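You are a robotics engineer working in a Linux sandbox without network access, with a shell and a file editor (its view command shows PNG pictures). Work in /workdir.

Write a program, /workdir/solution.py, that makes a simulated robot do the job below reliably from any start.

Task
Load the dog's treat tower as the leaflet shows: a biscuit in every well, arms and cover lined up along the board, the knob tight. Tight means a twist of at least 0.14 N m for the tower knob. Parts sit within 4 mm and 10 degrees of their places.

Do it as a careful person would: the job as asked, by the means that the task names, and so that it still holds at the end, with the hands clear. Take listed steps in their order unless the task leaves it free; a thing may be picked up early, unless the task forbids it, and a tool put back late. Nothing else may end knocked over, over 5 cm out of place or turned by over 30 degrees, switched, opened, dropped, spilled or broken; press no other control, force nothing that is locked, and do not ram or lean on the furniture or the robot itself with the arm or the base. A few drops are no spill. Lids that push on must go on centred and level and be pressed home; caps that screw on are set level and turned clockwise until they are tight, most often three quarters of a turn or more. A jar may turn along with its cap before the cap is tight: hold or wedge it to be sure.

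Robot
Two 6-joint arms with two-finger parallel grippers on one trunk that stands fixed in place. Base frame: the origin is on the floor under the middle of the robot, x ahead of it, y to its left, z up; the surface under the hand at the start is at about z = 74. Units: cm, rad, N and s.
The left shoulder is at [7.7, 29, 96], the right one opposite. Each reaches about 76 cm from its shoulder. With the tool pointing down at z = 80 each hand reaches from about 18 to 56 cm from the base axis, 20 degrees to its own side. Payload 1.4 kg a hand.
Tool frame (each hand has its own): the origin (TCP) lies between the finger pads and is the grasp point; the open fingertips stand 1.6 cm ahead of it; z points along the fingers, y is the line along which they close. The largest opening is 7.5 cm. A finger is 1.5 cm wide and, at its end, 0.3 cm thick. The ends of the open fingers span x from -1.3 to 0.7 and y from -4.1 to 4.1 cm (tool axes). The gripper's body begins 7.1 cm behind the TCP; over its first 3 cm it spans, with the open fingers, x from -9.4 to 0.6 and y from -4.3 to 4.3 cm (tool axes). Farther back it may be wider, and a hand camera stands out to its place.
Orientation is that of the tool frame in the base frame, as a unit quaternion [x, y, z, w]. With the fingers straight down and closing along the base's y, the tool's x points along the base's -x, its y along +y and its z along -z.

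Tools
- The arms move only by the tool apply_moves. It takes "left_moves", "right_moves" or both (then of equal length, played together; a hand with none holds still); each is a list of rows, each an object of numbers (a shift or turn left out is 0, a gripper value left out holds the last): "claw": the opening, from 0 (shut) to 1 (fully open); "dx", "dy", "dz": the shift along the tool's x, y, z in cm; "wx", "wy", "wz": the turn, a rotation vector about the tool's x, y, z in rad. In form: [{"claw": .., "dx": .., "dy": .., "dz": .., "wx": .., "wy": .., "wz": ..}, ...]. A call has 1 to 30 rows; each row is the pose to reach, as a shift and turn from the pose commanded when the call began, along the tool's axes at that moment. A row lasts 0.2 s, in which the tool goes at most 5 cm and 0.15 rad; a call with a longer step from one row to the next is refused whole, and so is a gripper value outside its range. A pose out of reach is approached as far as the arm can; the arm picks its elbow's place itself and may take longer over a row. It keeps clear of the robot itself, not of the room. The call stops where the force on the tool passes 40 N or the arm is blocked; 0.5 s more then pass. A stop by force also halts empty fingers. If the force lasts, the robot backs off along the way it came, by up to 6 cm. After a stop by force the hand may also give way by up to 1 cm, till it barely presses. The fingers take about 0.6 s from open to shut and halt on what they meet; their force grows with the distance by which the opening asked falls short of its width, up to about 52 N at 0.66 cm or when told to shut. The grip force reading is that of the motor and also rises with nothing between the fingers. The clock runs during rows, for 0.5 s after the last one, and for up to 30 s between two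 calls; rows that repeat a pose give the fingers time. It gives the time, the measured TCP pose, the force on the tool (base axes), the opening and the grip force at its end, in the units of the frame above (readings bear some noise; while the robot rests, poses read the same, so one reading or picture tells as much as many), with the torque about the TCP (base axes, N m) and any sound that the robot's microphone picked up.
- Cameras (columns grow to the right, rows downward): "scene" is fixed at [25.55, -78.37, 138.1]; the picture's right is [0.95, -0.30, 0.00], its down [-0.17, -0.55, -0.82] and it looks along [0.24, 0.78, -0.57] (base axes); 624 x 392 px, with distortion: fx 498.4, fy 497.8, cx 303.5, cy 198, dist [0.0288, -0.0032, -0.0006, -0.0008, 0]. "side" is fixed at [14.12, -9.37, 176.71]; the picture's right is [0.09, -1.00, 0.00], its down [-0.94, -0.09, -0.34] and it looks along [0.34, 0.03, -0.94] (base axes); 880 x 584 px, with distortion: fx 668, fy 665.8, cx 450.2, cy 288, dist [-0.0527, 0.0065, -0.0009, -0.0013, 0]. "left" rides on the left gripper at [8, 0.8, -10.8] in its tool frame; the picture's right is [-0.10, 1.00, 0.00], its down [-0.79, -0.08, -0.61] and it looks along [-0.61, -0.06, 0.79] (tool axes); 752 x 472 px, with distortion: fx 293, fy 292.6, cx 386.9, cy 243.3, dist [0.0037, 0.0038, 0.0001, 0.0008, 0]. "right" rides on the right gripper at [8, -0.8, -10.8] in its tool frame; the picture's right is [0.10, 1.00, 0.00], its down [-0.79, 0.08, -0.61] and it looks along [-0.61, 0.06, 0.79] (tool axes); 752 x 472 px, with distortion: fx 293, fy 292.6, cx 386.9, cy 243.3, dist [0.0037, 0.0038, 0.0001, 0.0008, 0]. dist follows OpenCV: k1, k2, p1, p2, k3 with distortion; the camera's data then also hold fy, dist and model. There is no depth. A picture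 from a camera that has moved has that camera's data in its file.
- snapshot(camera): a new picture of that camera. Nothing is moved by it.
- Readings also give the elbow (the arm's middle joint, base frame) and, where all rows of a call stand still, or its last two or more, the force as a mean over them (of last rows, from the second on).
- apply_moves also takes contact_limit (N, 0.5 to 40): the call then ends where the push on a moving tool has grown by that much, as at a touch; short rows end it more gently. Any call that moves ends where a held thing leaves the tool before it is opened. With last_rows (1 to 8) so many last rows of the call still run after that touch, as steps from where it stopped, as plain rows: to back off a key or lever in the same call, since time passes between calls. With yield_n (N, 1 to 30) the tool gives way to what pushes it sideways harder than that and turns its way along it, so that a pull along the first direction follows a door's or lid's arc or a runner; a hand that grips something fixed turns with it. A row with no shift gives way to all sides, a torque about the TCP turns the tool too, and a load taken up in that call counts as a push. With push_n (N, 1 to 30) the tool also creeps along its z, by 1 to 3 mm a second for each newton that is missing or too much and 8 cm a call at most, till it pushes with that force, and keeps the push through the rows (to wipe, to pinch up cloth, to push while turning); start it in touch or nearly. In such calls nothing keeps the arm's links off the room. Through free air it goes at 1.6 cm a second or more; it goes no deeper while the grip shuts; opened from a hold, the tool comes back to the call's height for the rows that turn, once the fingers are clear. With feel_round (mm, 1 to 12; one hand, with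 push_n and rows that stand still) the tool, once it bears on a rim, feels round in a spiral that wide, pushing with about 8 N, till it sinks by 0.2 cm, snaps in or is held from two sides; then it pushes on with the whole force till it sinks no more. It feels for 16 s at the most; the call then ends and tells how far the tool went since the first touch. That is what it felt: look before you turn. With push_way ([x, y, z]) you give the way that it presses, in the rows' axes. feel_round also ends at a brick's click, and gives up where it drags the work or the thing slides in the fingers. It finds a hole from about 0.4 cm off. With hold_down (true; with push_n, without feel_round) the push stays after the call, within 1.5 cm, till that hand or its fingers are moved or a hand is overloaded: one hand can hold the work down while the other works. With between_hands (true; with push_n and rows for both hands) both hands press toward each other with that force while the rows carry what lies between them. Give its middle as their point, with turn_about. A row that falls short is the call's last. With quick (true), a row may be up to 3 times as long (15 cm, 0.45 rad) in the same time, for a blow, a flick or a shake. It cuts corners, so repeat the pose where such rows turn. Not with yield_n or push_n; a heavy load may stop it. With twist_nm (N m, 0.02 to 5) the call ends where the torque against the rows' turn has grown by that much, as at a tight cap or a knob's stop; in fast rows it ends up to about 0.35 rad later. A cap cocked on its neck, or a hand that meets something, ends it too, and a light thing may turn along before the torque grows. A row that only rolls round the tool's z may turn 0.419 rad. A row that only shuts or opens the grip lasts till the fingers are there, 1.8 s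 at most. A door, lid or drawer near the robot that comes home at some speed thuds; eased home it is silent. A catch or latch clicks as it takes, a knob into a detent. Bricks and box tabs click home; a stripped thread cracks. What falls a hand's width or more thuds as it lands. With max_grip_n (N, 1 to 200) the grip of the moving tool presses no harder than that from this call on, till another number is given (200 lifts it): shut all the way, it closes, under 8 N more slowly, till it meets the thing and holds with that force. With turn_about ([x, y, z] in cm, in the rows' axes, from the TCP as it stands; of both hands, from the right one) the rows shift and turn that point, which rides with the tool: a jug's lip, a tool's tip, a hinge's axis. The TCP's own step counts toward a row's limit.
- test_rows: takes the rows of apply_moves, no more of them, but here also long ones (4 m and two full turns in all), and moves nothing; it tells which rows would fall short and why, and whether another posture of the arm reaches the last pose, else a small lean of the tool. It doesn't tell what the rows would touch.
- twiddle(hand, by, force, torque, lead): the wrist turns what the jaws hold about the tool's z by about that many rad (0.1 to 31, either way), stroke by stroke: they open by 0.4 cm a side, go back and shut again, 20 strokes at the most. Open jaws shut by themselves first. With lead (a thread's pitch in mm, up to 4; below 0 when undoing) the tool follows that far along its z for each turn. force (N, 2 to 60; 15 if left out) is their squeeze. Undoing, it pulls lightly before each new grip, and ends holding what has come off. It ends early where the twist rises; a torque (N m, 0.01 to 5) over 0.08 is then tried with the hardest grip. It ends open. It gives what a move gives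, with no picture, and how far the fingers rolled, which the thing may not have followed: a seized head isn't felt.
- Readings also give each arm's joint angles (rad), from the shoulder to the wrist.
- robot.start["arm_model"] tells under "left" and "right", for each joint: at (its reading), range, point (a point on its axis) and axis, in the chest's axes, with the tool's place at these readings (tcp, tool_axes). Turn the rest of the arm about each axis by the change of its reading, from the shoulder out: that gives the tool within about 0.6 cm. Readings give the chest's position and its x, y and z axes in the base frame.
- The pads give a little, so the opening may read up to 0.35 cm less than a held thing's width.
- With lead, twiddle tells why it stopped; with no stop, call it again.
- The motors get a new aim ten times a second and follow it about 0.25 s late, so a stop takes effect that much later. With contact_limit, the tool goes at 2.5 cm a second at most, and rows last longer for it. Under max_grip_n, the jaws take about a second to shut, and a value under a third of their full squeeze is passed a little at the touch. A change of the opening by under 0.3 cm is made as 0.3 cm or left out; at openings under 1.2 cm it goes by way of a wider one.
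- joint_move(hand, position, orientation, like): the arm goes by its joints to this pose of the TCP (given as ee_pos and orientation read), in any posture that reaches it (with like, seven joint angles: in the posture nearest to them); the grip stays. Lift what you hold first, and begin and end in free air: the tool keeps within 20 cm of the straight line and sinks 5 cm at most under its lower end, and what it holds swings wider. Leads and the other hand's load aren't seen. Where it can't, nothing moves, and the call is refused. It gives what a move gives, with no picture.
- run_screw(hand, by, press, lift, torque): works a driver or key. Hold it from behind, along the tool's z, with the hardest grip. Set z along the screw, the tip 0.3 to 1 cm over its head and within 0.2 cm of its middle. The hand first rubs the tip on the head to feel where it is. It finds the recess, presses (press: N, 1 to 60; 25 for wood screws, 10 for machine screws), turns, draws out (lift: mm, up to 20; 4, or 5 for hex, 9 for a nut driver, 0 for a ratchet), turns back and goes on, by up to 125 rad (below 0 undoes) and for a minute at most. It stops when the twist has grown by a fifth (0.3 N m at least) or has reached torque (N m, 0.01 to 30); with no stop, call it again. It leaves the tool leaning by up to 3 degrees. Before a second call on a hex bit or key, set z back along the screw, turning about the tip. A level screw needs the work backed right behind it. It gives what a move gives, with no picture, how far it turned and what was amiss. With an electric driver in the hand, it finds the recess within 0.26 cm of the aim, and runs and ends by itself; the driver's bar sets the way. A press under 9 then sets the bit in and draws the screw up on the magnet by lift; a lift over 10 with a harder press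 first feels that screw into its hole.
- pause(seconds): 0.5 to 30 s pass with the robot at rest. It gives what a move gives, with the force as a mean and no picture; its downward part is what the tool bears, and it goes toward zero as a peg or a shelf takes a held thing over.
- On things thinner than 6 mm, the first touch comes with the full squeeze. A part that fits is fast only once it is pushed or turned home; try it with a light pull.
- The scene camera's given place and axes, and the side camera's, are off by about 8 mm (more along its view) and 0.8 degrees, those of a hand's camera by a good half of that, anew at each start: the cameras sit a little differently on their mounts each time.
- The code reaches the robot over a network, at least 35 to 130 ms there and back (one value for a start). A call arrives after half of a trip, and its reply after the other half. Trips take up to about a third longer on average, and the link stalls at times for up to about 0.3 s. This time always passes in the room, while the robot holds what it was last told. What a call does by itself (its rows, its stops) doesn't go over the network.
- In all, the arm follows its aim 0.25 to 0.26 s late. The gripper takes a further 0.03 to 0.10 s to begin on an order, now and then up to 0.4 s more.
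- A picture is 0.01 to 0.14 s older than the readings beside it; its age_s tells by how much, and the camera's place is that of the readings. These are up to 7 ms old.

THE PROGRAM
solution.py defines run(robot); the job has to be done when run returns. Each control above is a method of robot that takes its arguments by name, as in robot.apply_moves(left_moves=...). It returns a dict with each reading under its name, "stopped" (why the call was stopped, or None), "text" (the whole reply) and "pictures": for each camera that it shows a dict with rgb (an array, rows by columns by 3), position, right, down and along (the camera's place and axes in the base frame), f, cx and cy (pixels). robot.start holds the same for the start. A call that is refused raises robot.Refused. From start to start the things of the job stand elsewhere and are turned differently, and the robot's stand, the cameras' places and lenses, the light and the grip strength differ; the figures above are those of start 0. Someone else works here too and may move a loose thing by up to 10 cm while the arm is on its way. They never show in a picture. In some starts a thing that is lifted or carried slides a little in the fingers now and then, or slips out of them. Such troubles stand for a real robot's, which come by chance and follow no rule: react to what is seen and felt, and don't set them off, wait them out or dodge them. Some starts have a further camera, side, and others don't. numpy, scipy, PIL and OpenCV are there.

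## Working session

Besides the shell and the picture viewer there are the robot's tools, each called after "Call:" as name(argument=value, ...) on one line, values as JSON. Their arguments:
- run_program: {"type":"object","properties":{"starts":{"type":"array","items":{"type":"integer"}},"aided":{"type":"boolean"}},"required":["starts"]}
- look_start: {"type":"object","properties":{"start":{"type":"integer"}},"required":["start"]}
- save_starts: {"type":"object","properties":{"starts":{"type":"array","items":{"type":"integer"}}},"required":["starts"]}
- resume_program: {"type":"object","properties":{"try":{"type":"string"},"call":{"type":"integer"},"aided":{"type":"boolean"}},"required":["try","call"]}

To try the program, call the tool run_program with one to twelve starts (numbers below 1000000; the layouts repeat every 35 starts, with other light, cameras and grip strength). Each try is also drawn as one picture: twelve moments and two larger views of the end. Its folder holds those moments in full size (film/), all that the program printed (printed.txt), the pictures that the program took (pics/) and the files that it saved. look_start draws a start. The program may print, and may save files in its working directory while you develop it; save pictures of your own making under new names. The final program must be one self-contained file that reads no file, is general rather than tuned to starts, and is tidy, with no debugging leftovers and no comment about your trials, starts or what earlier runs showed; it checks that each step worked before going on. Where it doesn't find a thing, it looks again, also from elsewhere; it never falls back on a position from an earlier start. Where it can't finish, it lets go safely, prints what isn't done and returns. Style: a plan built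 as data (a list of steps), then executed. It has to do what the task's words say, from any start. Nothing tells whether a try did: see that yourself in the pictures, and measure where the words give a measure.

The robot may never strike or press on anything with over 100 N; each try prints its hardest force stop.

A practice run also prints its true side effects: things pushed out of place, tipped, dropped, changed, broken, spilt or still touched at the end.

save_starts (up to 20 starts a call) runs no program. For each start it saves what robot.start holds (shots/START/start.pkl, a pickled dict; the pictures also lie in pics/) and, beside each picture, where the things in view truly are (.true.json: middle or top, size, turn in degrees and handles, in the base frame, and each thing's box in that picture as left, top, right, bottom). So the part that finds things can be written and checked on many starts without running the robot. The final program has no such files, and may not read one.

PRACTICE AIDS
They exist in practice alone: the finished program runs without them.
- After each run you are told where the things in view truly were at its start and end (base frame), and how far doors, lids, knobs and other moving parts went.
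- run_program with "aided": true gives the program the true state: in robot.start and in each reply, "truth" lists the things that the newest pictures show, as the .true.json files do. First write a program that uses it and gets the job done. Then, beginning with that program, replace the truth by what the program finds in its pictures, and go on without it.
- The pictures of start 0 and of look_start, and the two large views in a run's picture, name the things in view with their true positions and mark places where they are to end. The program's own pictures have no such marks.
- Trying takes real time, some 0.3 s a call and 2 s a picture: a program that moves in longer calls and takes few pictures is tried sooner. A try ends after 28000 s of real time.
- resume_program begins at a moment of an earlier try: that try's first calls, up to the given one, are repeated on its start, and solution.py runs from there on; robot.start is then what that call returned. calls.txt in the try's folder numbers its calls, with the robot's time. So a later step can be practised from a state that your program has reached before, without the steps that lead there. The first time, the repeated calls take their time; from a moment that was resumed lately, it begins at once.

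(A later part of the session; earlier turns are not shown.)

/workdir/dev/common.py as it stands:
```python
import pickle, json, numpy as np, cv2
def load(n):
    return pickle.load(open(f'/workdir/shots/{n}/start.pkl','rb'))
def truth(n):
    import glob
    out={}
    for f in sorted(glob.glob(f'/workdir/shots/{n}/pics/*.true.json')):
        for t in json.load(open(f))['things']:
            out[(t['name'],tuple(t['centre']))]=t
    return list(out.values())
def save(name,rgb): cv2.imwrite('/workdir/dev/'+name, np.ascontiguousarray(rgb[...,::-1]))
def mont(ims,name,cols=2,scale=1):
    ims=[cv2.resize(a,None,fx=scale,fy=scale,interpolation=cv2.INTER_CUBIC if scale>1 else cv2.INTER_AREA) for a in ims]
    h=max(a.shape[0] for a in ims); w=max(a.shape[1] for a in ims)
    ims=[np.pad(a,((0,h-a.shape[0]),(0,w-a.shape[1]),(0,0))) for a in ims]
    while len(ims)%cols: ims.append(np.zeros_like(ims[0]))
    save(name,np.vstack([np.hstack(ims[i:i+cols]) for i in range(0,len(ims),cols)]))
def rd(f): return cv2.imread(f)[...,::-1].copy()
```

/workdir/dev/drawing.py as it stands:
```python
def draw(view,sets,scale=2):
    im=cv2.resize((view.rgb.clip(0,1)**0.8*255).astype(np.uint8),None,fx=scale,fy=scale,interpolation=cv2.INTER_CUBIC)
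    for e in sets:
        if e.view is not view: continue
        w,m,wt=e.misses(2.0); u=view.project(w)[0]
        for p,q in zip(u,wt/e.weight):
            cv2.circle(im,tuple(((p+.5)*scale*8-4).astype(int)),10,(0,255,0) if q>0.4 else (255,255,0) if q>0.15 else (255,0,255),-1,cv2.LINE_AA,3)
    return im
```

Call:
run_program(starts=[8,0,2,6,27,4,12,15], aided=true)

```text
start 8: the program ran to its end; ended at 255 s after 143 calls; force stops 0; side effects: dt biscuit0 is still touched; picture: runs/037_start8/film.png
truly, at the start (base frame, cm): treat tower board middle [63.6, -2.3, 80.4], turned -94.0 degrees; blue swivel arm middle [65.5, -22.2, 75.2], turned -179.0 degrees; dog biscuit middle [51.7, 39.8, 74.7], turned -33.0 degrees; dog biscuit middle [46.3, 10.9, 74.7], turned -31.0 degrees; yellow swivel arm middle [57.2, 30.2, 75.2], turned -5.0 degrees; dog biscuit middle [44.4, -3.9, 74.7], turned -37.0 degrees; dog biscuit middle [46.2, -9.9, 74.7], turned 55.0 degrees; green swivel arm middle [51.8, -35.3, 75.2], turned -158.0 degrees; dog biscuit middle [50.3, -22.8, 74.7], turned 154.0 degrees; dog biscuit middle [32.8, -1.6, 74.7], turned -17.0 degrees; white swivel cover middle [56.1, 19.9, 74.7], turned 7.0 degrees; tower knob middle [40.9, -21.4, 75.2], turned -75.0 degrees; scrap tray middle [53.0, -52.2, 75.1], turned -90.0 degrees
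truly, at the end (base frame, cm): treat tower board middle [63.6, -2.3, 80.4], turned -94.0 degrees; blue swivel arm middle [63.6, -2.3, 78.4], turned -86.0 degrees; dog biscuit middle [66.8, 3.0, 80.0], turned -63.0 degrees; dog biscuit middle [46.3, 10.9, 74.7], turned -31.0 degrees; yellow swivel arm middle [57.2, 30.2, 75.2], turned -5.0 degrees; dog biscuit middle [44.4, -3.9, 74.7], turned -37.0 degrees; dog biscuit middle [46.2, -9.9, 74.7], turned 55.0 degrees; green swivel arm middle [51.8, -35.3, 75.2], turned -158.0 degrees; dog biscuit middle [50.3, -22.8, 74.7], turned 154.0 degrees; dog biscuit middle [32.8, -1.6, 74.7], turned -17.0 degrees; white swivel cover middle [56.1, 19.9, 74.7], turned 7.0 degrees; tower knob middle [40.9, -21.4, 75.2], turned -75.0 degrees; treat tower leaflet middle [86.0, 8.6, 87.3], turned -92.0 degrees; scrap tray middle [53.0, -52.2, 75.1], turned -90.0 degrees; thumb nut middle [53.5, -70.0, 86.0], turned -90.0 degrees; stove fan head middle [51.7, -70.0, 83.0], turned -90.0 degrees
blue arm onto the post: the blue arm has been moved
first biscuit into the blue arm: the biscuit doesn't come to rest over its place
first biscuit into the blue arm: the biscuit isn't where it was
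first biscuit into the blue arm: the left hand doesn't reach a place for the biscuit
first biscuit into the blue arm: the left hand doesn't reach a place for the biscuit
first biscuit into the blue arm: the left hand doesn't reach a place for the biscuit
first biscuit into the blue arm: the left hand doesn't reach a place for the biscuit
hands clear: the left hand doesn't reach a place for the biscuit
hands clear: the left hand doesn't reach a place for the biscuit
hands clear: the left hand doesn't reach a place for the biscuit
hands clear: the left hand doesn't reach a place for the biscuit
hands clear: the left hand doesn't reach a place for the biscuit
hands clear: the left hand doesn't reach a place for the biscuit
Not done: first biscuit into the blue arm, second biscuit into the blue arm, yellow arm onto the post, yellow arm in line, first biscuit into the yellow arm, second biscuit into the yellow arm, green arm onto the post, green arm in line, first biscuit into the green arm, second biscuit into the green arm, cover onto the post, arms and cover in line, knob onto the stud, knob tight, hands clear

start 0: the program ran to its end; ended at 217 s after 126 calls; force stops 0; side effects: none; picture: runs/037_start0/film.png
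truly, at the start (base frame, cm): treat tower board middle [62.0, -0.9, 80.4], turned -79.0 degrees; blue swivel arm middle [57.8, -21.2, 75.2], turned -3.0 degrees; dog biscuit middle [32.5, 5.8, 74.7], turned -61.0 degrees; dog biscuit middle [43.8, 10.2, 74.7], turned 168.0 degrees; yellow swivel arm middle [62.5, 29.1, 75.2], turned 2.0 degrees; dog biscuit middle [32.8, -4.4, 74.7], turned 62.0 degrees; dog biscuit middle [45.0, 3.1, 74.7], turned 107.0 degrees; green swivel arm middle [68.6, -33.4, 75.2], turned 166.0 degrees; dog biscuit middle [41.6, -15.1, 74.7], turned 24.0 degrees; dog biscuit middle [40.5, -6.5, 74.7], turned 153.0 degrees; white swivel cover middle [60.9, 20.9, 74.7], turned 1.0 degrees; tower knob middle [31.0, -13.3, 75.2], turned -70.0 degrees
truly, at the end (base frame, cm): treat tower board middle [62.0, -0.9, 80.4], turned -79.0 degrees; blue swivel arm middle [57.8, -21.2, 75.2], turned -3.0 degrees; dog biscuit middle [32.5, 5.8, 74.7], turned -61.0 degrees; dog biscuit middle [43.8, 10.2, 74.7], turned 168.0 degrees; yellow swivel arm middle [62.5, 29.1, 75.2], turned 2.0 degrees; dog biscuit middle [32.8, -4.4, 74.7], turned 62.0 degrees; dog biscuit middle [45.0, 3.1, 74.7], turned 107.0 degrees; green swivel arm middle [68.6, -33.4, 75.2], turned 166.0 degrees; dog biscuit middle [41.6, -15.1, 74.7], turned 24.0 degrees; dog biscuit middle [40.5, -6.5, 74.7], turned 153.0 degrees; white swivel cover middle [60.9, 20.9, 74.7], turned 1.0 degrees; tower knob middle [31.0, -13.3, 75.2], turned -70.0 degrees; thumb nut middle [53.5, -70.0, 86.0], turned -90.0 degrees; stove fan head middle [51.7, -70.0, 83.0], turned -90.0 degrees; new module middle [53.5, -70.0, 80.5], turned -90.0 degrees; scrap tray middle [53.0, -52.2, 75.1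], turned -90.0 degrees
look the table over: the pictures of the board don't agree
look the table over: the pictures of the board don't agree
look the table over: the pictures of the board don't agree
look the table over: the pictures of the board don't agree
look the table over: the pictures of the board don't agree
look the table over: the pictures of the board don't agree
Not done: look the table over, blue arm onto the post, blue arm in line, first biscuit into the blue arm, second biscuit into the blue arm, yellow arm onto the post, yellow arm in line, first biscuit into the yellow arm, second biscuit into the yellow arm, green arm onto the post, green arm in line, first biscuit into the green arm, second biscuit into the green arm, cover onto the post, arms and cover in line, knob onto the stud, knob tight

start 2: the program ran to its end; ended at 1568 s after 893 calls; force stops 0; side effects: none; picture: runs/037_start2/film.png
truly, at the start (base frame, cm): treat tower board middle [59.6, -14.7, 80.4], turned 89.0 degrees; blue swivel arm middle [56.3, -36.1, 75.2], turned -9.0 degrees; dog biscuit middle [35.3, -2.2, 74.7], turned -146.0 degrees; dog biscuit middle [37.6, -8.0, 74.7], turned 109.0 degrees; yellow swivel arm middle [68.7, 20.4, 75.2], turned 10.0 degrees; dog biscuit middle [42.7, -35.2, 74.7], turned 23.0 degrees; dog biscuit middle [44.8, -12.5, 74.7], turned 173.0 degrees; green swivel arm middle [43.6, -48.9, 75.2], turned 178.0 degrees; dog biscuit middle [42.7, -27.9, 74.7], turned -142.0 degrees; dog biscuit middle [41.4, 14.5, 74.7], turned -58.0 degrees; white swivel cover middle [56.8, 8.4, 74.7], turned -15.0 degrees; tower knob middle [70.1, -40.1, 75.2], turned -5.0 degrees
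truly, at the end (base frame, cm): treat tower board middle [59.7, -14.7, 80.4], turned 89.0 degrees; blue swivel arm middle [59.7, -14.8, 78.4], turned 88.0 degrees; dog biscuit middle [59.6, -21.5, 78.5], turned -147.0 degrees; dog biscuit middle [59.2, -21.5, 80.9], turned 85.0 degrees; yellow swivel arm middle [59.6, -14.7, 80.8], turned -92.0 degrees; dog biscuit middle [59.8, -8.0, 83.4], turned 10.0 degrees; dog biscuit middle [59.9, -8.0, 78.5], turned 150.0 degrees; green swivel arm middle [59.6, -14.7, 83.2], turned -92.0 degrees; dog biscuit middle [59.4, -21.5, 83.4], turned 175.0 degrees; dog biscuit middle [60.1, -8.0, 80.9], turned -71.0 degrees; white swivel cover middle [59.7, -14.7, 85.1], turned -91.0 degrees; tower knob middle [59.7, -14.7, 87.1], turned -32.0 degrees; scrap tray middle [48.0, -67.2, 75.1], turned -90.0 degrees
yellow arm onto the post: stopped in row 10 (left hand): the held thing left the tool; the commanded pose is now the measured one
knob onto the stud: the right hand fell short
The treat tower is loaded.

start 6: the program ran to its end; ended at 1506 s after 816 calls; force stops 0; side effects: none; picture: runs/037_start6/film.png
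truly, at the start (base frame, cm): treat tower board middle [61.2, 8.8, 80.4], turned 91.0 degrees; blue swivel arm middle [64.2, -11.5, 75.2], turned -5.0 degrees; dog biscuit middle [32.8, 9.7, 74.7], turned -15.0 degrees; dog biscuit middle [45.9, -4.4, 74.7], turned 167.0 degrees; yellow swivel arm middle [59.2, 40.9, 75.2], turned -35.0 degrees; dog biscuit middle [44.8, 19.6, 74.7], turned 157.0 degrees; dog biscuit middle [44.7, 1.9, 74.7], turned -58.0 degrees; green swivel arm middle [66.4, -27.0, 75.2], turned 76.0 degrees; dog biscuit middle [45.1, 12.2, 74.7], turned 28.0 degrees; dog biscuit middle [40.7, -9.8, 74.7], turned 75.0 degrees; white swivel cover middle [37.6, 29.2, 74.7], turned 90.0 degrees; tower knob middle [51.7, -21.8, 75.2], turned -107.0 degrees; scrap tray middle [53.0, -42.2, 75.1], turned -90.0 degrees
truly, at the end (base frame, cm): treat tower board middle [61.2, 8.8, 80.4], turned 92.0 degrees; blue swivel arm middle [61.3, 8.7, 78.4], turned 91.0 degrees; dog biscuit middle [61.0, 15.5, 78.5], turned -107.0 degrees; dog biscuit middle [61.5, 2.0, 78.5], turned 159.0 degrees; yellow swivel arm middle [61.3, 8.8, 80.8], turned -89.0 degrees; dog biscuit middle [61.4, 2.0, 83.4], turned 138.0 degrees; dog biscuit middle [61.3, 15.5, 80.9], turned -97.0 degrees; green swivel arm middle [61.3, 8.8, 83.2], turned 90.0 degrees; dog biscuit middle [61.0, 15.5, 83.4], turned -30.0 degrees; dog biscuit middle [61.2, 2.2, 80.9], turned 55.0 degrees; white swivel cover middle [61.2, 8.8, 85.1], turned -87.0 degrees; tower knob middle [61.2, 8.8, 87.1], turned -16.0 degrees; scrap tray middle [53.0, -42.2, 75.1], turned -90.0 degrees; thumb nut middle [53.5, -60.0, 86.0], turned -90.0 degrees; stove fan head middle [51.7, -60.0, 83.0], turned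 -90.0 degrees; new module middle [53.5, -60.0, 80.5], turned -90.0 degrees
The treat tower is loaded.

start 27: the program ran to its end; ended at 1556 s after 910 calls; force stops 0; side effects: none; picture: runs/037_start27/film.png
truly, at the start (base frame, cm): treat tower board middle [58.9, -8.9, 80.4], turned -82.0 degrees; blue swivel arm middle [39.6, -30.8, 75.2], turned 7.0 degrees; dog biscuit middle [45.1, 2.3, 74.7], turned 168.0 degrees; dog biscuit middle [44.0, -11.2, 74.7], turned 58.0 degrees; yellow swivel arm middle [55.7, 24.9, 75.2], turned 4.0 degrees; dog biscuit middle [59.7, 34.5, 74.7], turned -125.0 degrees; dog biscuit middle [44.0, 9.6, 74.7], turned 104.0 degrees; green swivel arm middle [72.1, -44.6, 75.2], turned 77.0 degrees; dog biscuit middle [37.0, 5.0, 74.7], turned 56.0 degrees; dog biscuit middle [39.8, -3.5, 74.7], turned 24.0 degrees; white swivel cover middle [57.5, 13.7, 74.7], turned 13.0 degrees; tower knob middle [41.9, -18.0, 75.2], turned -169.0 degrees
truly, at the end (base frame, cm): treat tower board middle [58.9, -8.9, 80.4], turned -82.0 degrees; blue swivel arm middle [58.9, -8.9, 78.4], turned 99.0 degrees; dog biscuit middle [59.8, -15.7, 80.9], turned 155.0 degrees; dog biscuit middle [59.7, -15.6, 83.4], turned 24.0 degrees; yellow swivel arm middle [58.9, -8.9, 80.8], turned -82.0 degrees; dog biscuit middle [57.6, -2.4, 78.5], turned 176.0 degrees; dog biscuit middle [59.8, -15.7, 78.5], turned 110.0 degrees; green swivel arm middle [58.9, -8.8, 83.2], turned 97.0 degrees; dog biscuit middle [57.7, -2.3, 83.4], turned 23.0 degrees; dog biscuit middle [57.9, -2.3, 80.9], turned -7.0 degrees; white swivel cover middle [59.0, -8.9, 85.1], turned -83.0 degrees; tower knob middle [58.9, -8.9, 87.1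], turned 170.0 degrees; scrap tray middle [48.0, -57.2, 75.1], turned -90.0 degrees; thumb nut middle [48.5, -75.0, 86.0], turned -90.0 degrees
The treat tower is loaded.

start 4: the program ran to its end; ended at 673 s after 352 calls; force stops 0; side effects: none; picture: runs/037_start4/film.png
truly, at the start (base frame, cm): treat tower board middle [55.4, -1.2, 80.4], turned -89.0 degrees; blue swivel arm middle [56.9, -22.4, 75.2], turned -10.0 degrees; dog biscuit middle [32.4, 7.3, 74.7], turned 15.0 degrees; dog biscuit middle [35.7, 0.0, 74.7], turned -93.0 degrees; yellow swivel arm middle [48.8, 36.0, 75.2], turned -18.0 degrees; dog biscuit middle [38.7, 25.3, 74.7], turned 174.0 degrees; dog biscuit middle [29.8, 13.1, 74.7], turned 17.0 degrees; green swivel arm middle [54.7, -37.0, 75.2], turned 153.0 degrees; dog biscuit middle [39.6, -17.5, 74.7], turned 169.0 degrees; dog biscuit middle [30.5, -0.4, 74.7], turned -12.0 degrees; white swivel cover middle [54.3, 22.9, 74.7], turned 6.0 degrees; tower knob middle [40.9, -6.7, 75.2], turned -24.0 degrees
truly, at the end (base frame, cm): treat tower board middle [55.4, -1.3, 80.4], turned -89.0 degrees; blue swivel arm middle [55.4, -1.3, 78.4], turned 90.0 degrees; dog biscuit middle [55.3, 5.7, 81.0], turned 56.0 degrees; dog biscuit middle [55.4, 5.6, 83.4], turned -175.0 degrees; yellow swivel arm middle [55.4, -1.2, 80.8], turned -88.0 degrees; dog biscuit middle [55.0, 5.6, 78.5], turned 94.0 degrees; dog biscuit middle [29.8, 13.1, 74.7], turned 17.0 degrees; green swivel arm middle [55.4, -1.3, 83.2], turned -89.0 degrees; dog biscuit middle [55.4, -8.0, 81.0], turned 150.0 degrees; dog biscuit middle [55.4, -8.2, 78.5], turned -56.0 degrees; white swivel cover middle [54.3, 22.9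, 74.7], turned 6.0 degrees; tower knob middle [40.9, -6.7, 75.2], turned -24.0 degrees; scrap tray middle [48.0, -52.2, 75.1], turned -90.0 degrees; thumb nut middle [48.5, -70.0, 86.0], turned -90.0 degrees; stove fan head middle [46.7, -70.0, 83.0], turned -90.0 degrees; stove fan foot middle [48.5, -70.0, 80.1], turned -90.0 degrees
green arm onto the post: stopped in row 7 (right hand): the held thing left the tool; the commanded pose is now the measured one
green arm onto the post: stopped in row 7 (right hand): the held thing left the tool; the commanded pose is now the measured one
first biscuit into the green arm: stopped in row 6 (left hand): the held thing left the tool; the commanded pose is now the measured one
first biscuit into the green arm: the biscuit isn't where it was
first biscuit into the green arm: the biscuit isn't where it was
first biscuit into the green arm: the biscuit isn't where it was
first biscuit into the green arm: the biscuit isn't where it was
first biscuit into the green arm: the biscuit isn't where it was
Not done: first biscuit into the green arm, second biscuit into the green arm, cover onto the post, arms and cover in line, knob onto the stud, knob tight

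start 12: the program ran to its end; ended at 280 s after 131 calls; force stops 0; side effects: dt biscuit5 broken; picture: runs/037_start12/film.png
truly, at the start (base frame, cm): treat tower board middle [64.0, -3.9, 80.4], turned -91.0 degrees; blue swivel arm middle [60.0, -26.5, 75.2], turned 0.0 degrees; dog biscuit middle [42.7, 16.4, 74.7], turned -151.0 degrees; dog biscuit middle [46.2, -23.0, 74.7], turned -107.0 degrees; yellow swivel arm middle [59.6, 32.4, 75.2], turned 133.0 degrees; dog biscuit middle [41.7, -1.5, 74.7], turned -142.0 degrees; dog biscuit middle [50.6, 3.4, 74.7], turned 126.0 degrees; green swivel arm middle [49.1, -38.9, 75.2], turned -19.0 degrees; dog biscuit middle [38.2, -26.0, 74.7], turned -57.0 degrees; dog biscuit middle [50.0, 9.2, 74.7], turned -180.0 degrees; white swivel cover middle [58.3, 18.4, 74.7], turned 2.0 degrees; tower knob middle [48.4, -6.7, 75.2], turned -167.0 degrees; scrap tray middle [53.0, -57.2, 75.1], turned -90.0 degrees; thumb nut middle [53.5, -75.0, 86.0], turned -90.0 degrees; stove fan head middle [51.7, -75.0, 83.0], turned -90.0 degrees
truly, at the end (base frame, cm): treat tower board middle [64.0, -3.9, 80.4], turned -91.0 degrees; blue swivel arm middle [64.0, -3.9, 78.4], turned 89.0 degrees; dog biscuit middle [42.7, 16.4, 74.7], turned -151.0 degrees; dog biscuit middle [46.2, -23.0, 74.7], turned -107.0 degrees; yellow swivel arm middle [59.6, 32.4, 75.2], turned 133.0 degrees; dog biscuit middle [41.7, -1.5, 74.7], turned -142.0 degrees; dog biscuit middle [50.6, 3.4, 74.7], turned 126.0 degrees; green swivel arm middle [49.1, -38.9, 75.2], turned -19.0 degrees; dog biscuit middle [38.2, -26.0, 74.7], turned -57.0 degrees; dog biscuit middle [520.0, 75.0, -5999.3], turned 178.0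 degrees; white swivel cover middle [58.3, 18.4, 74.7], turned 2.0 degrees; tower knob middle [48.4, -6.7, 75.2], turned -167.0 degrees; scrap tray middle [53.0, -57.2, 75.1], turned -90.0 degrees
first biscuit into the blue arm: the biscuit has been moved
first biscuit into the blue arm: the fingers missed the biscuit
first biscuit into the blue arm: the biscuit isn't where it was
first biscuit into the blue arm: the biscuit isn't where it was
first biscuit into the blue arm: the biscuit isn't where it was
first biscuit into the blue arm: the biscuit has been moved
Not done: first biscuit into the blue arm, second biscuit into the blue arm, yellow arm onto the post, yellow arm in line, first biscuit into the yellow arm, second biscuit into the yellow arm, green arm onto the post, green arm in line, first biscuit into the green arm, second biscuit into the green arm, cover onto the post, arms and cover in line, knob onto the stud, knob tight

start 15: the program ran to its end; ended at 734 s after 404 calls; force stops 0; side effects: none; picture: runs/037_start15/film.png
truly, at the start (base frame, cm): treat tower board middle [59.5, 3.5, 80.4], turned 82.0 degrees; blue swivel arm middle [64.8, -18.5, 75.2], turned -1.0 degrees; dog biscuit middle [31.3, 25.1, 74.7], turned 35.0 degrees; dog biscuit middle [37.5, -14.5, 74.7], turned -7.0 degrees; yellow swivel arm middle [35.8, 34.2, 75.2], turned 7.0 degrees; dog biscuit middle [35.0, -0.2, 74.7], turned -168.0 degrees; dog biscuit middle [44.2, -13.7, 74.7], turned -116.0 degrees; green swivel arm middle [55.2, -32.6, 75.2], turned -161.0 degrees; dog biscuit middle [44.0, 5.9, 74.7], turned -18.0 degrees; dog biscuit middle [33.1, 14.2, 74.7], turned -49.0 degrees; white swivel cover middle [61.4, 40.1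, 74.7], turned -51.0 degrees; tower knob middle [26.2, -6.6, 75.2], turned -92.0 degrees; scrap tray middle [48.0, -47.2, 75.1], turned -90.0 degrees
truly, at the end (base frame, cm): treat tower board middle [59.5, 3.5, 80.4], turned 82.0 degrees; blue swivel arm middle [59.5, 3.4, 78.4], turned 81.0 degrees; dog biscuit middle [60.5, 10.1, 81.0], turned -69.0 degrees; dog biscuit middle [58.6, -3.3, 78.5], turned -19.0 degrees; yellow swivel arm middle [59.5, 3.5, 80.8], turned -99.0 degrees; dog biscuit middle [35.0, -0.2, 74.7], turned -168.0 degrees; dog biscuit middle [58.5, -3.2, 81.0], turned -124.0 degrees; green swivel arm middle [35.3, -30.4, 75.2], turned -121.0 degrees; dog biscuit middle [44.0, 5.9, 74.7], turned -18.0 degrees; dog biscuit middle [60.3, 10.3, 78.5], turned -151.0 degrees; white swivel cover middle [61.4, 40.1, 74.7], turned -51.0 degrees; tower knob middle [26.2, -6.6, 75.2], turned -92.0 degrees; scrap tray middle [48.0, -47.2, 75.1], turned -90.0 degrees; thumb nut middle [48.5, -65.0, 86.0], turned -90.0 degrees; stove fan head middle [46.7, -65.0, 83.0], turned -90.0 degrees; stove fan foot middle [48.5, -65.0, 80.1], turned -90.0 degrees
green arm onto the post: the board isn't where it was
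green arm onto the post: the board isn't where it was
green arm onto the post: the board isn't where it was
green arm onto the post: the board isn't where it was
green arm onto the post: the board isn't where it was
green arm onto the post: the board isn't where it was
Not done: green arm onto the post, green arm in line, first biscuit into the green arm, second biscuit into the green arm, cover onto the post, arms and cover in line, knob onto the stud, knob tight
```

```bash
cd /workdir/runs && cat 037_start12/log.txt | cut -c1-220; ls 037_start12 037_start12/film; sed -n 60,100p 037_start12/calls.txt | cut -c1-220
```

```text
   0     0 STEP survey
  25    35  offsets [-0.2  0.   0.2  0.  -1.2  1.7] [-0.2 -0.   0.1 -0.3 -1.7  1.4] known 12
  25    35 STEP thread blue arm
  25    35  take blue arm right tilt 45 [ 59.8  -26.49  74.  ]
  27    70  look 1 r d[-0.  -0.1 -0.2 -0.1 -0.3  0. ] blue  0.69/116 0.1s
  29    72  look 2 r d[-0.  -0.1 -0.   0.3  0.2  0. ] blue  0.47/133 0.9s
  33    78   gap 3.94 55.7
  35    83  look 3 r d[ 0.1 -0.1 -0.5 -0.2 -0.   0.2] board 0.84/37 blue  0.53/128 est[ 0.49 -0.74 16.85] true[ 0.61 -0.79 17.  ] yaw -59.4/-59 tilt 0.2/0 0.1s
  43    94  look 4 r d[ 0.   0.  -0.   0.1  0.1  0. ] board 0.81/45 blue  0.53/129 est[ 0.15 -0.19 15.09] true[ 0.2 -0.1 15.2] yaw -59.6/-59 tilt 0.4/0 0.2s
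  49   101  look 5 r d[ 0.  -0.   0.  -0.1  0.1 -0. ] board 0.80/47 blue  0.53/127 est[-0.05 -0.09 14.95] true[ 0.   0.  15.1] yaw -59.9/-60 tilt 0.3/0 0.2s
  54   111  slid in 5 calls [-0.1   0.03  0.36 -0.03  0.17  0.03] [-1.6, -0.9, -0.9]
  57   114  look 6 r d[ 0.   0.1 -0.  -0.   0.   0. ] board 0.76/140 blue  0.71/66 yaw -59.0/-59 0.1s
  57   114 STEP line_up 3.0
  57   114  sweep push right [-59.   0.  40.]
  59   118  look 7 r d[ 0.1 -0.1 -0.3 -0.4 -0.   0. ] board 0.64/237 blue  0.75/115 yaw -58.4/-59 0.2s
  63   126  look 8 r d[-0.  -0.2  0.1  0.4  0.2  0. ] board 0.74/231 blue  0.77/131 yaw -4.9/-4 0.2s
  63   126  sweep gather 1 right [-5.  0. 45.]
  65   130  look 9 r d[ 0.1 -0.3 -0.2  0.   0.1  0. ] board 0.70/194 blue  0.78/90 yaw -4.6/-4 0.2s
  70   137  look 10 r d[-0.1  0.1 -0.1 -0.   0.  -0. ] board 0.57/171 0.3s
  78   146  look 11 r d[ 0.  -0.   0.  -0.   0.2 -0. ] board 0.75/189 blue  0.78/90 yaw -0.6/0 0.2s
  78   146 STEP fill blue arm 1
  78   146  take biscuit left tilt 45 [49.86  9.46 74.  ]
  81   161  look 12 l d[-0.1  0.3 -0.3  0.6 -0.6 -0. ] biscu 0.81/27 0.2s
  83   163  look 13 l d[-0.   0.   0.  -0.2  0.3  0. ] biscu 0.81/32 0.4s
  83   163 TROUBLE the biscuit has been moved
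  83   163   gap 4.96 None
  83   163  take biscuit left tilt 45 [43.56 11.9  74.  ]
  86   175  look 14 l d[ 0.1  0.1 -0.2  0.6 -0.4 -0. ] biscu 0.91/28 0.2s
  88   178  look 15 l d[-0.1 -0.1  0.   0.1  0.1 -0. ] biscu 0.80/25 0.6s
  97   189 SOUND heard crash
 104   195 TROUBLE the fingers missed the biscuit
 104   195   gap 4.98 0.1
 107   202  take biscuit left tilt 45 [43.38 12.02 74.  ]
 109   213 TROUBLE the biscuit isn't where it was
 109   213  look 16 l d[ 0.1  0.1 -0.1  0.7 -0.5  0. ] biscu 0.26/20 0.5s
 109   213   gap 5.03 None
 113   223  take biscuit left tilt 45 [43.57 11.95 74.  ]
 115   232 TROUBLE the biscuit isn't where it was
 115   232  look 17 l d[ 0.   0.1 -0.1  0.  -0.2  0.1] biscu 0.29/7 0.3s
 115   232   gap 4.98 None
 120   243  take biscuit left tilt 45 [43.56 11.9  74.  ]
 122   252 TROUBLE the biscuit isn't where it was
 122   252  look 18 l d[ 0.   0.  -0.1 -0.2 -0.2  0. ] biscu 0.39/8 0.3s
 122   252   gap 4.98 None
 127   262  take biscuit left tilt 45 [43.54 11.81 74.  ]
 129   272  look 19 l d[-0.  -0.1 -0.1 -0.2 -0.2 -0. ] biscu 0.47/9 0.3s
 129   272 TROUBLE the biscuit has been moved
 129   272   gap 5.05 None
 129   272 STEP withdraw
 131   280 END cpu 61
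037_start12:
calls.txt
film
film.png
log.txt
looks
pics
printed.txt
solution.py
start.pkl
state_0025.pkl
state_0057.pkl
state_0078.pkl
state_0129.pkl
state_0131.pkl
survey_0025.pkl

037_start12/film:
00_0s.png
01_13s.png
02_32s.png
03_75s.png
04_89s.png
05_107s.png
06_121s.png
07_146s.png
08_174s.png
09_194s.png
10_252s.png
11_280s.png
60 120.8 s apply_moves
61 124.4 s apply_moves
62 126.1 s apply_moves
63 126.2 s snapshot
64 130.3 s apply_moves
65 130.4 s snapshot
66 132.8 s apply_moves
67 134.8 s apply_moves
68 135.8 s apply_moves
69 137.1 s apply_moves
70 137.2 s snapshot
71 138.8 s apply_moves
72 140.1 s apply_moves
73 141.4 s apply_moves
74 142.8 s apply_moves
75 143.7 s apply_moves
76 144.7 s apply_moves
77 146.4 s apply_moves
78 146.4 s snapshot
79 155.5 s apply_moves
80 160.7 s apply_moves
81 160.7 s snapshot
82 163.1 s apply_moves
83 163.1 s snapshot
84 174.2 s apply_moves
85 175.4 s apply_moves
86 175.4 s snapshot
87 178.0 s apply_moves
88 178.1 s snapshot
89 180.0 s apply_moves
90 181.4 s apply_moves
91 182.7 s apply_moves
92 183.9 s apply_moves
93 184.6 s apply_moves
94 185.8 s apply_moves
95 186.8 s apply_moves
96 187.7 s apply_moves
97 189.0 s apply_moves
98 189.7 s apply_moves
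99 190.4 s apply_moves
100 191.2 s apply_moves
```

```bash
cd /workdir/dev && cat replay.py && cat vis.py | head -60 && python3 replay.py 037_start12 12 13 14 15; grep -h " gap " ../runs/037_start{2,6,27,4,15,8}/log.txt | awk '{print $4,$5}' | sort | awk '$1<3.2' | tr '\n' ';'
```

```text
from vis import *
import sys,vis
def restore(run,n):
    d='/workdir/runs/'+run
    st,side,wanted,p,tr=pickle.load(open(f'{d}/looks/{n:03d}.pkl','rb'))
    if os.path.exists(d+'/start.pkl'): start=pickle.load(open(d+'/start.pkl','rb'))
    else: start=load(int(run.split('start')[1]))
    S=Scene(Fake(start))
    for h,dd in zip(S.hands,st['hands']):
        for k,v in dd.items(): setattr(h,k,v)
        h.camera.local=dd['mount']; h.tool.local=twisted(h.modelled(),h.fix)
    for t,(known,local,parent) in zip(S.things,st['things']):
        t.known,t.local=known,local
        t.parent=None if parent is None else S.things[parent] if parent>=0 else S.hands[parent+2].tool
        if parent is not None and parent<0: S.hands[parent+2].held=t
    p=dict(p,rgb=cv2.imdecode(p['rgb'],1)); hand=S.hands[side=='right']; hand.picture=lambda:p
    return S,hand,[S.things[i] for i in wanted],tr
import os
def relook(run,n):
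    S,hand,wanted,tr=restore(run,n)
    try: S.look(hand,*wanted)
    except Trouble as e: print(n,e)
    return S,hand,wanted,tr
if __name__=='__main__':
    ims=[]
    for a in sys.argv[2:]:
        run,n=a.split(':') if ':' in a else (sys.argv[1],a)
        S,hand,wanted,tr=relook(run,int(n)); print(n,*['%s %.2f/%d'%(w.name,w.support,w.seen) for w in wanted])
        ims.append(draw(S.edges[0].view,S.edges,1)[::-1,::-1])
    mont(ims,'a.png',2,1)
from common import *
import glob,time
for f in sorted(glob.glob('/workdir/src/[a-y]_*.py')): exec(compile(open(f).read(),f,'exec'))
np.set_printoptions(precision=2,suppress=True,linewidth=170)
exec(open('/workdir/dev/drawing.py').read())
def true_bodies(T):
    out=[]
    for t in T:
        k=t['name'].split()[0]; P=flat(*t['centre'][:2],t['foot_top_z'][0],np.radians(t['yaw']))
        if 'board' in t['name']:
            b=Body('board',P,SHAPES['board'],'wood'); out+=[b,Body('post',pose(),SHAPES['post'],'steel',b)]
        elif k in('blue','green','yellow'): out.append(Body(k,P,SHAPES['arm'],k))
        elif k=='white': out.append(Body(k,P,SHAPES['cover'],k))
        elif k=='dog': out.append(Body('biscuit',P,SHAPES['biscuit'],'biscuit'))
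        elif k=='tower': out.append(Body('knob',P,SHAPES['knob'],'red'))
    return out
class Fake:
    def __init__(s,start): s.start=start
12 biscuit 0.77/27
13 biscuit 0.78/32
14 biscuit 0.88/28
15 biscuit 0.77/25
2.9 3.6;2.92 1.9;2.92 2.4;2.92 2.8;2.92 3.1;2.92 3.2;2.92 3.2;2.92 3.6;2.93 1.5;2.93 3.6;2.94 0.7;2.94 0.8;2.94 1.0;2.94 2.1;2.94 2.1;2.94 2.3;2.94 2.3;2.94 3.0;2.94 3.1;2.95 2.5;2.96 0.4;2.96 2.7;2.96 3.2;2.97 2.3;2.97 2.4;2.98 1.3;2.98 1.7;3.0 0.0;
```

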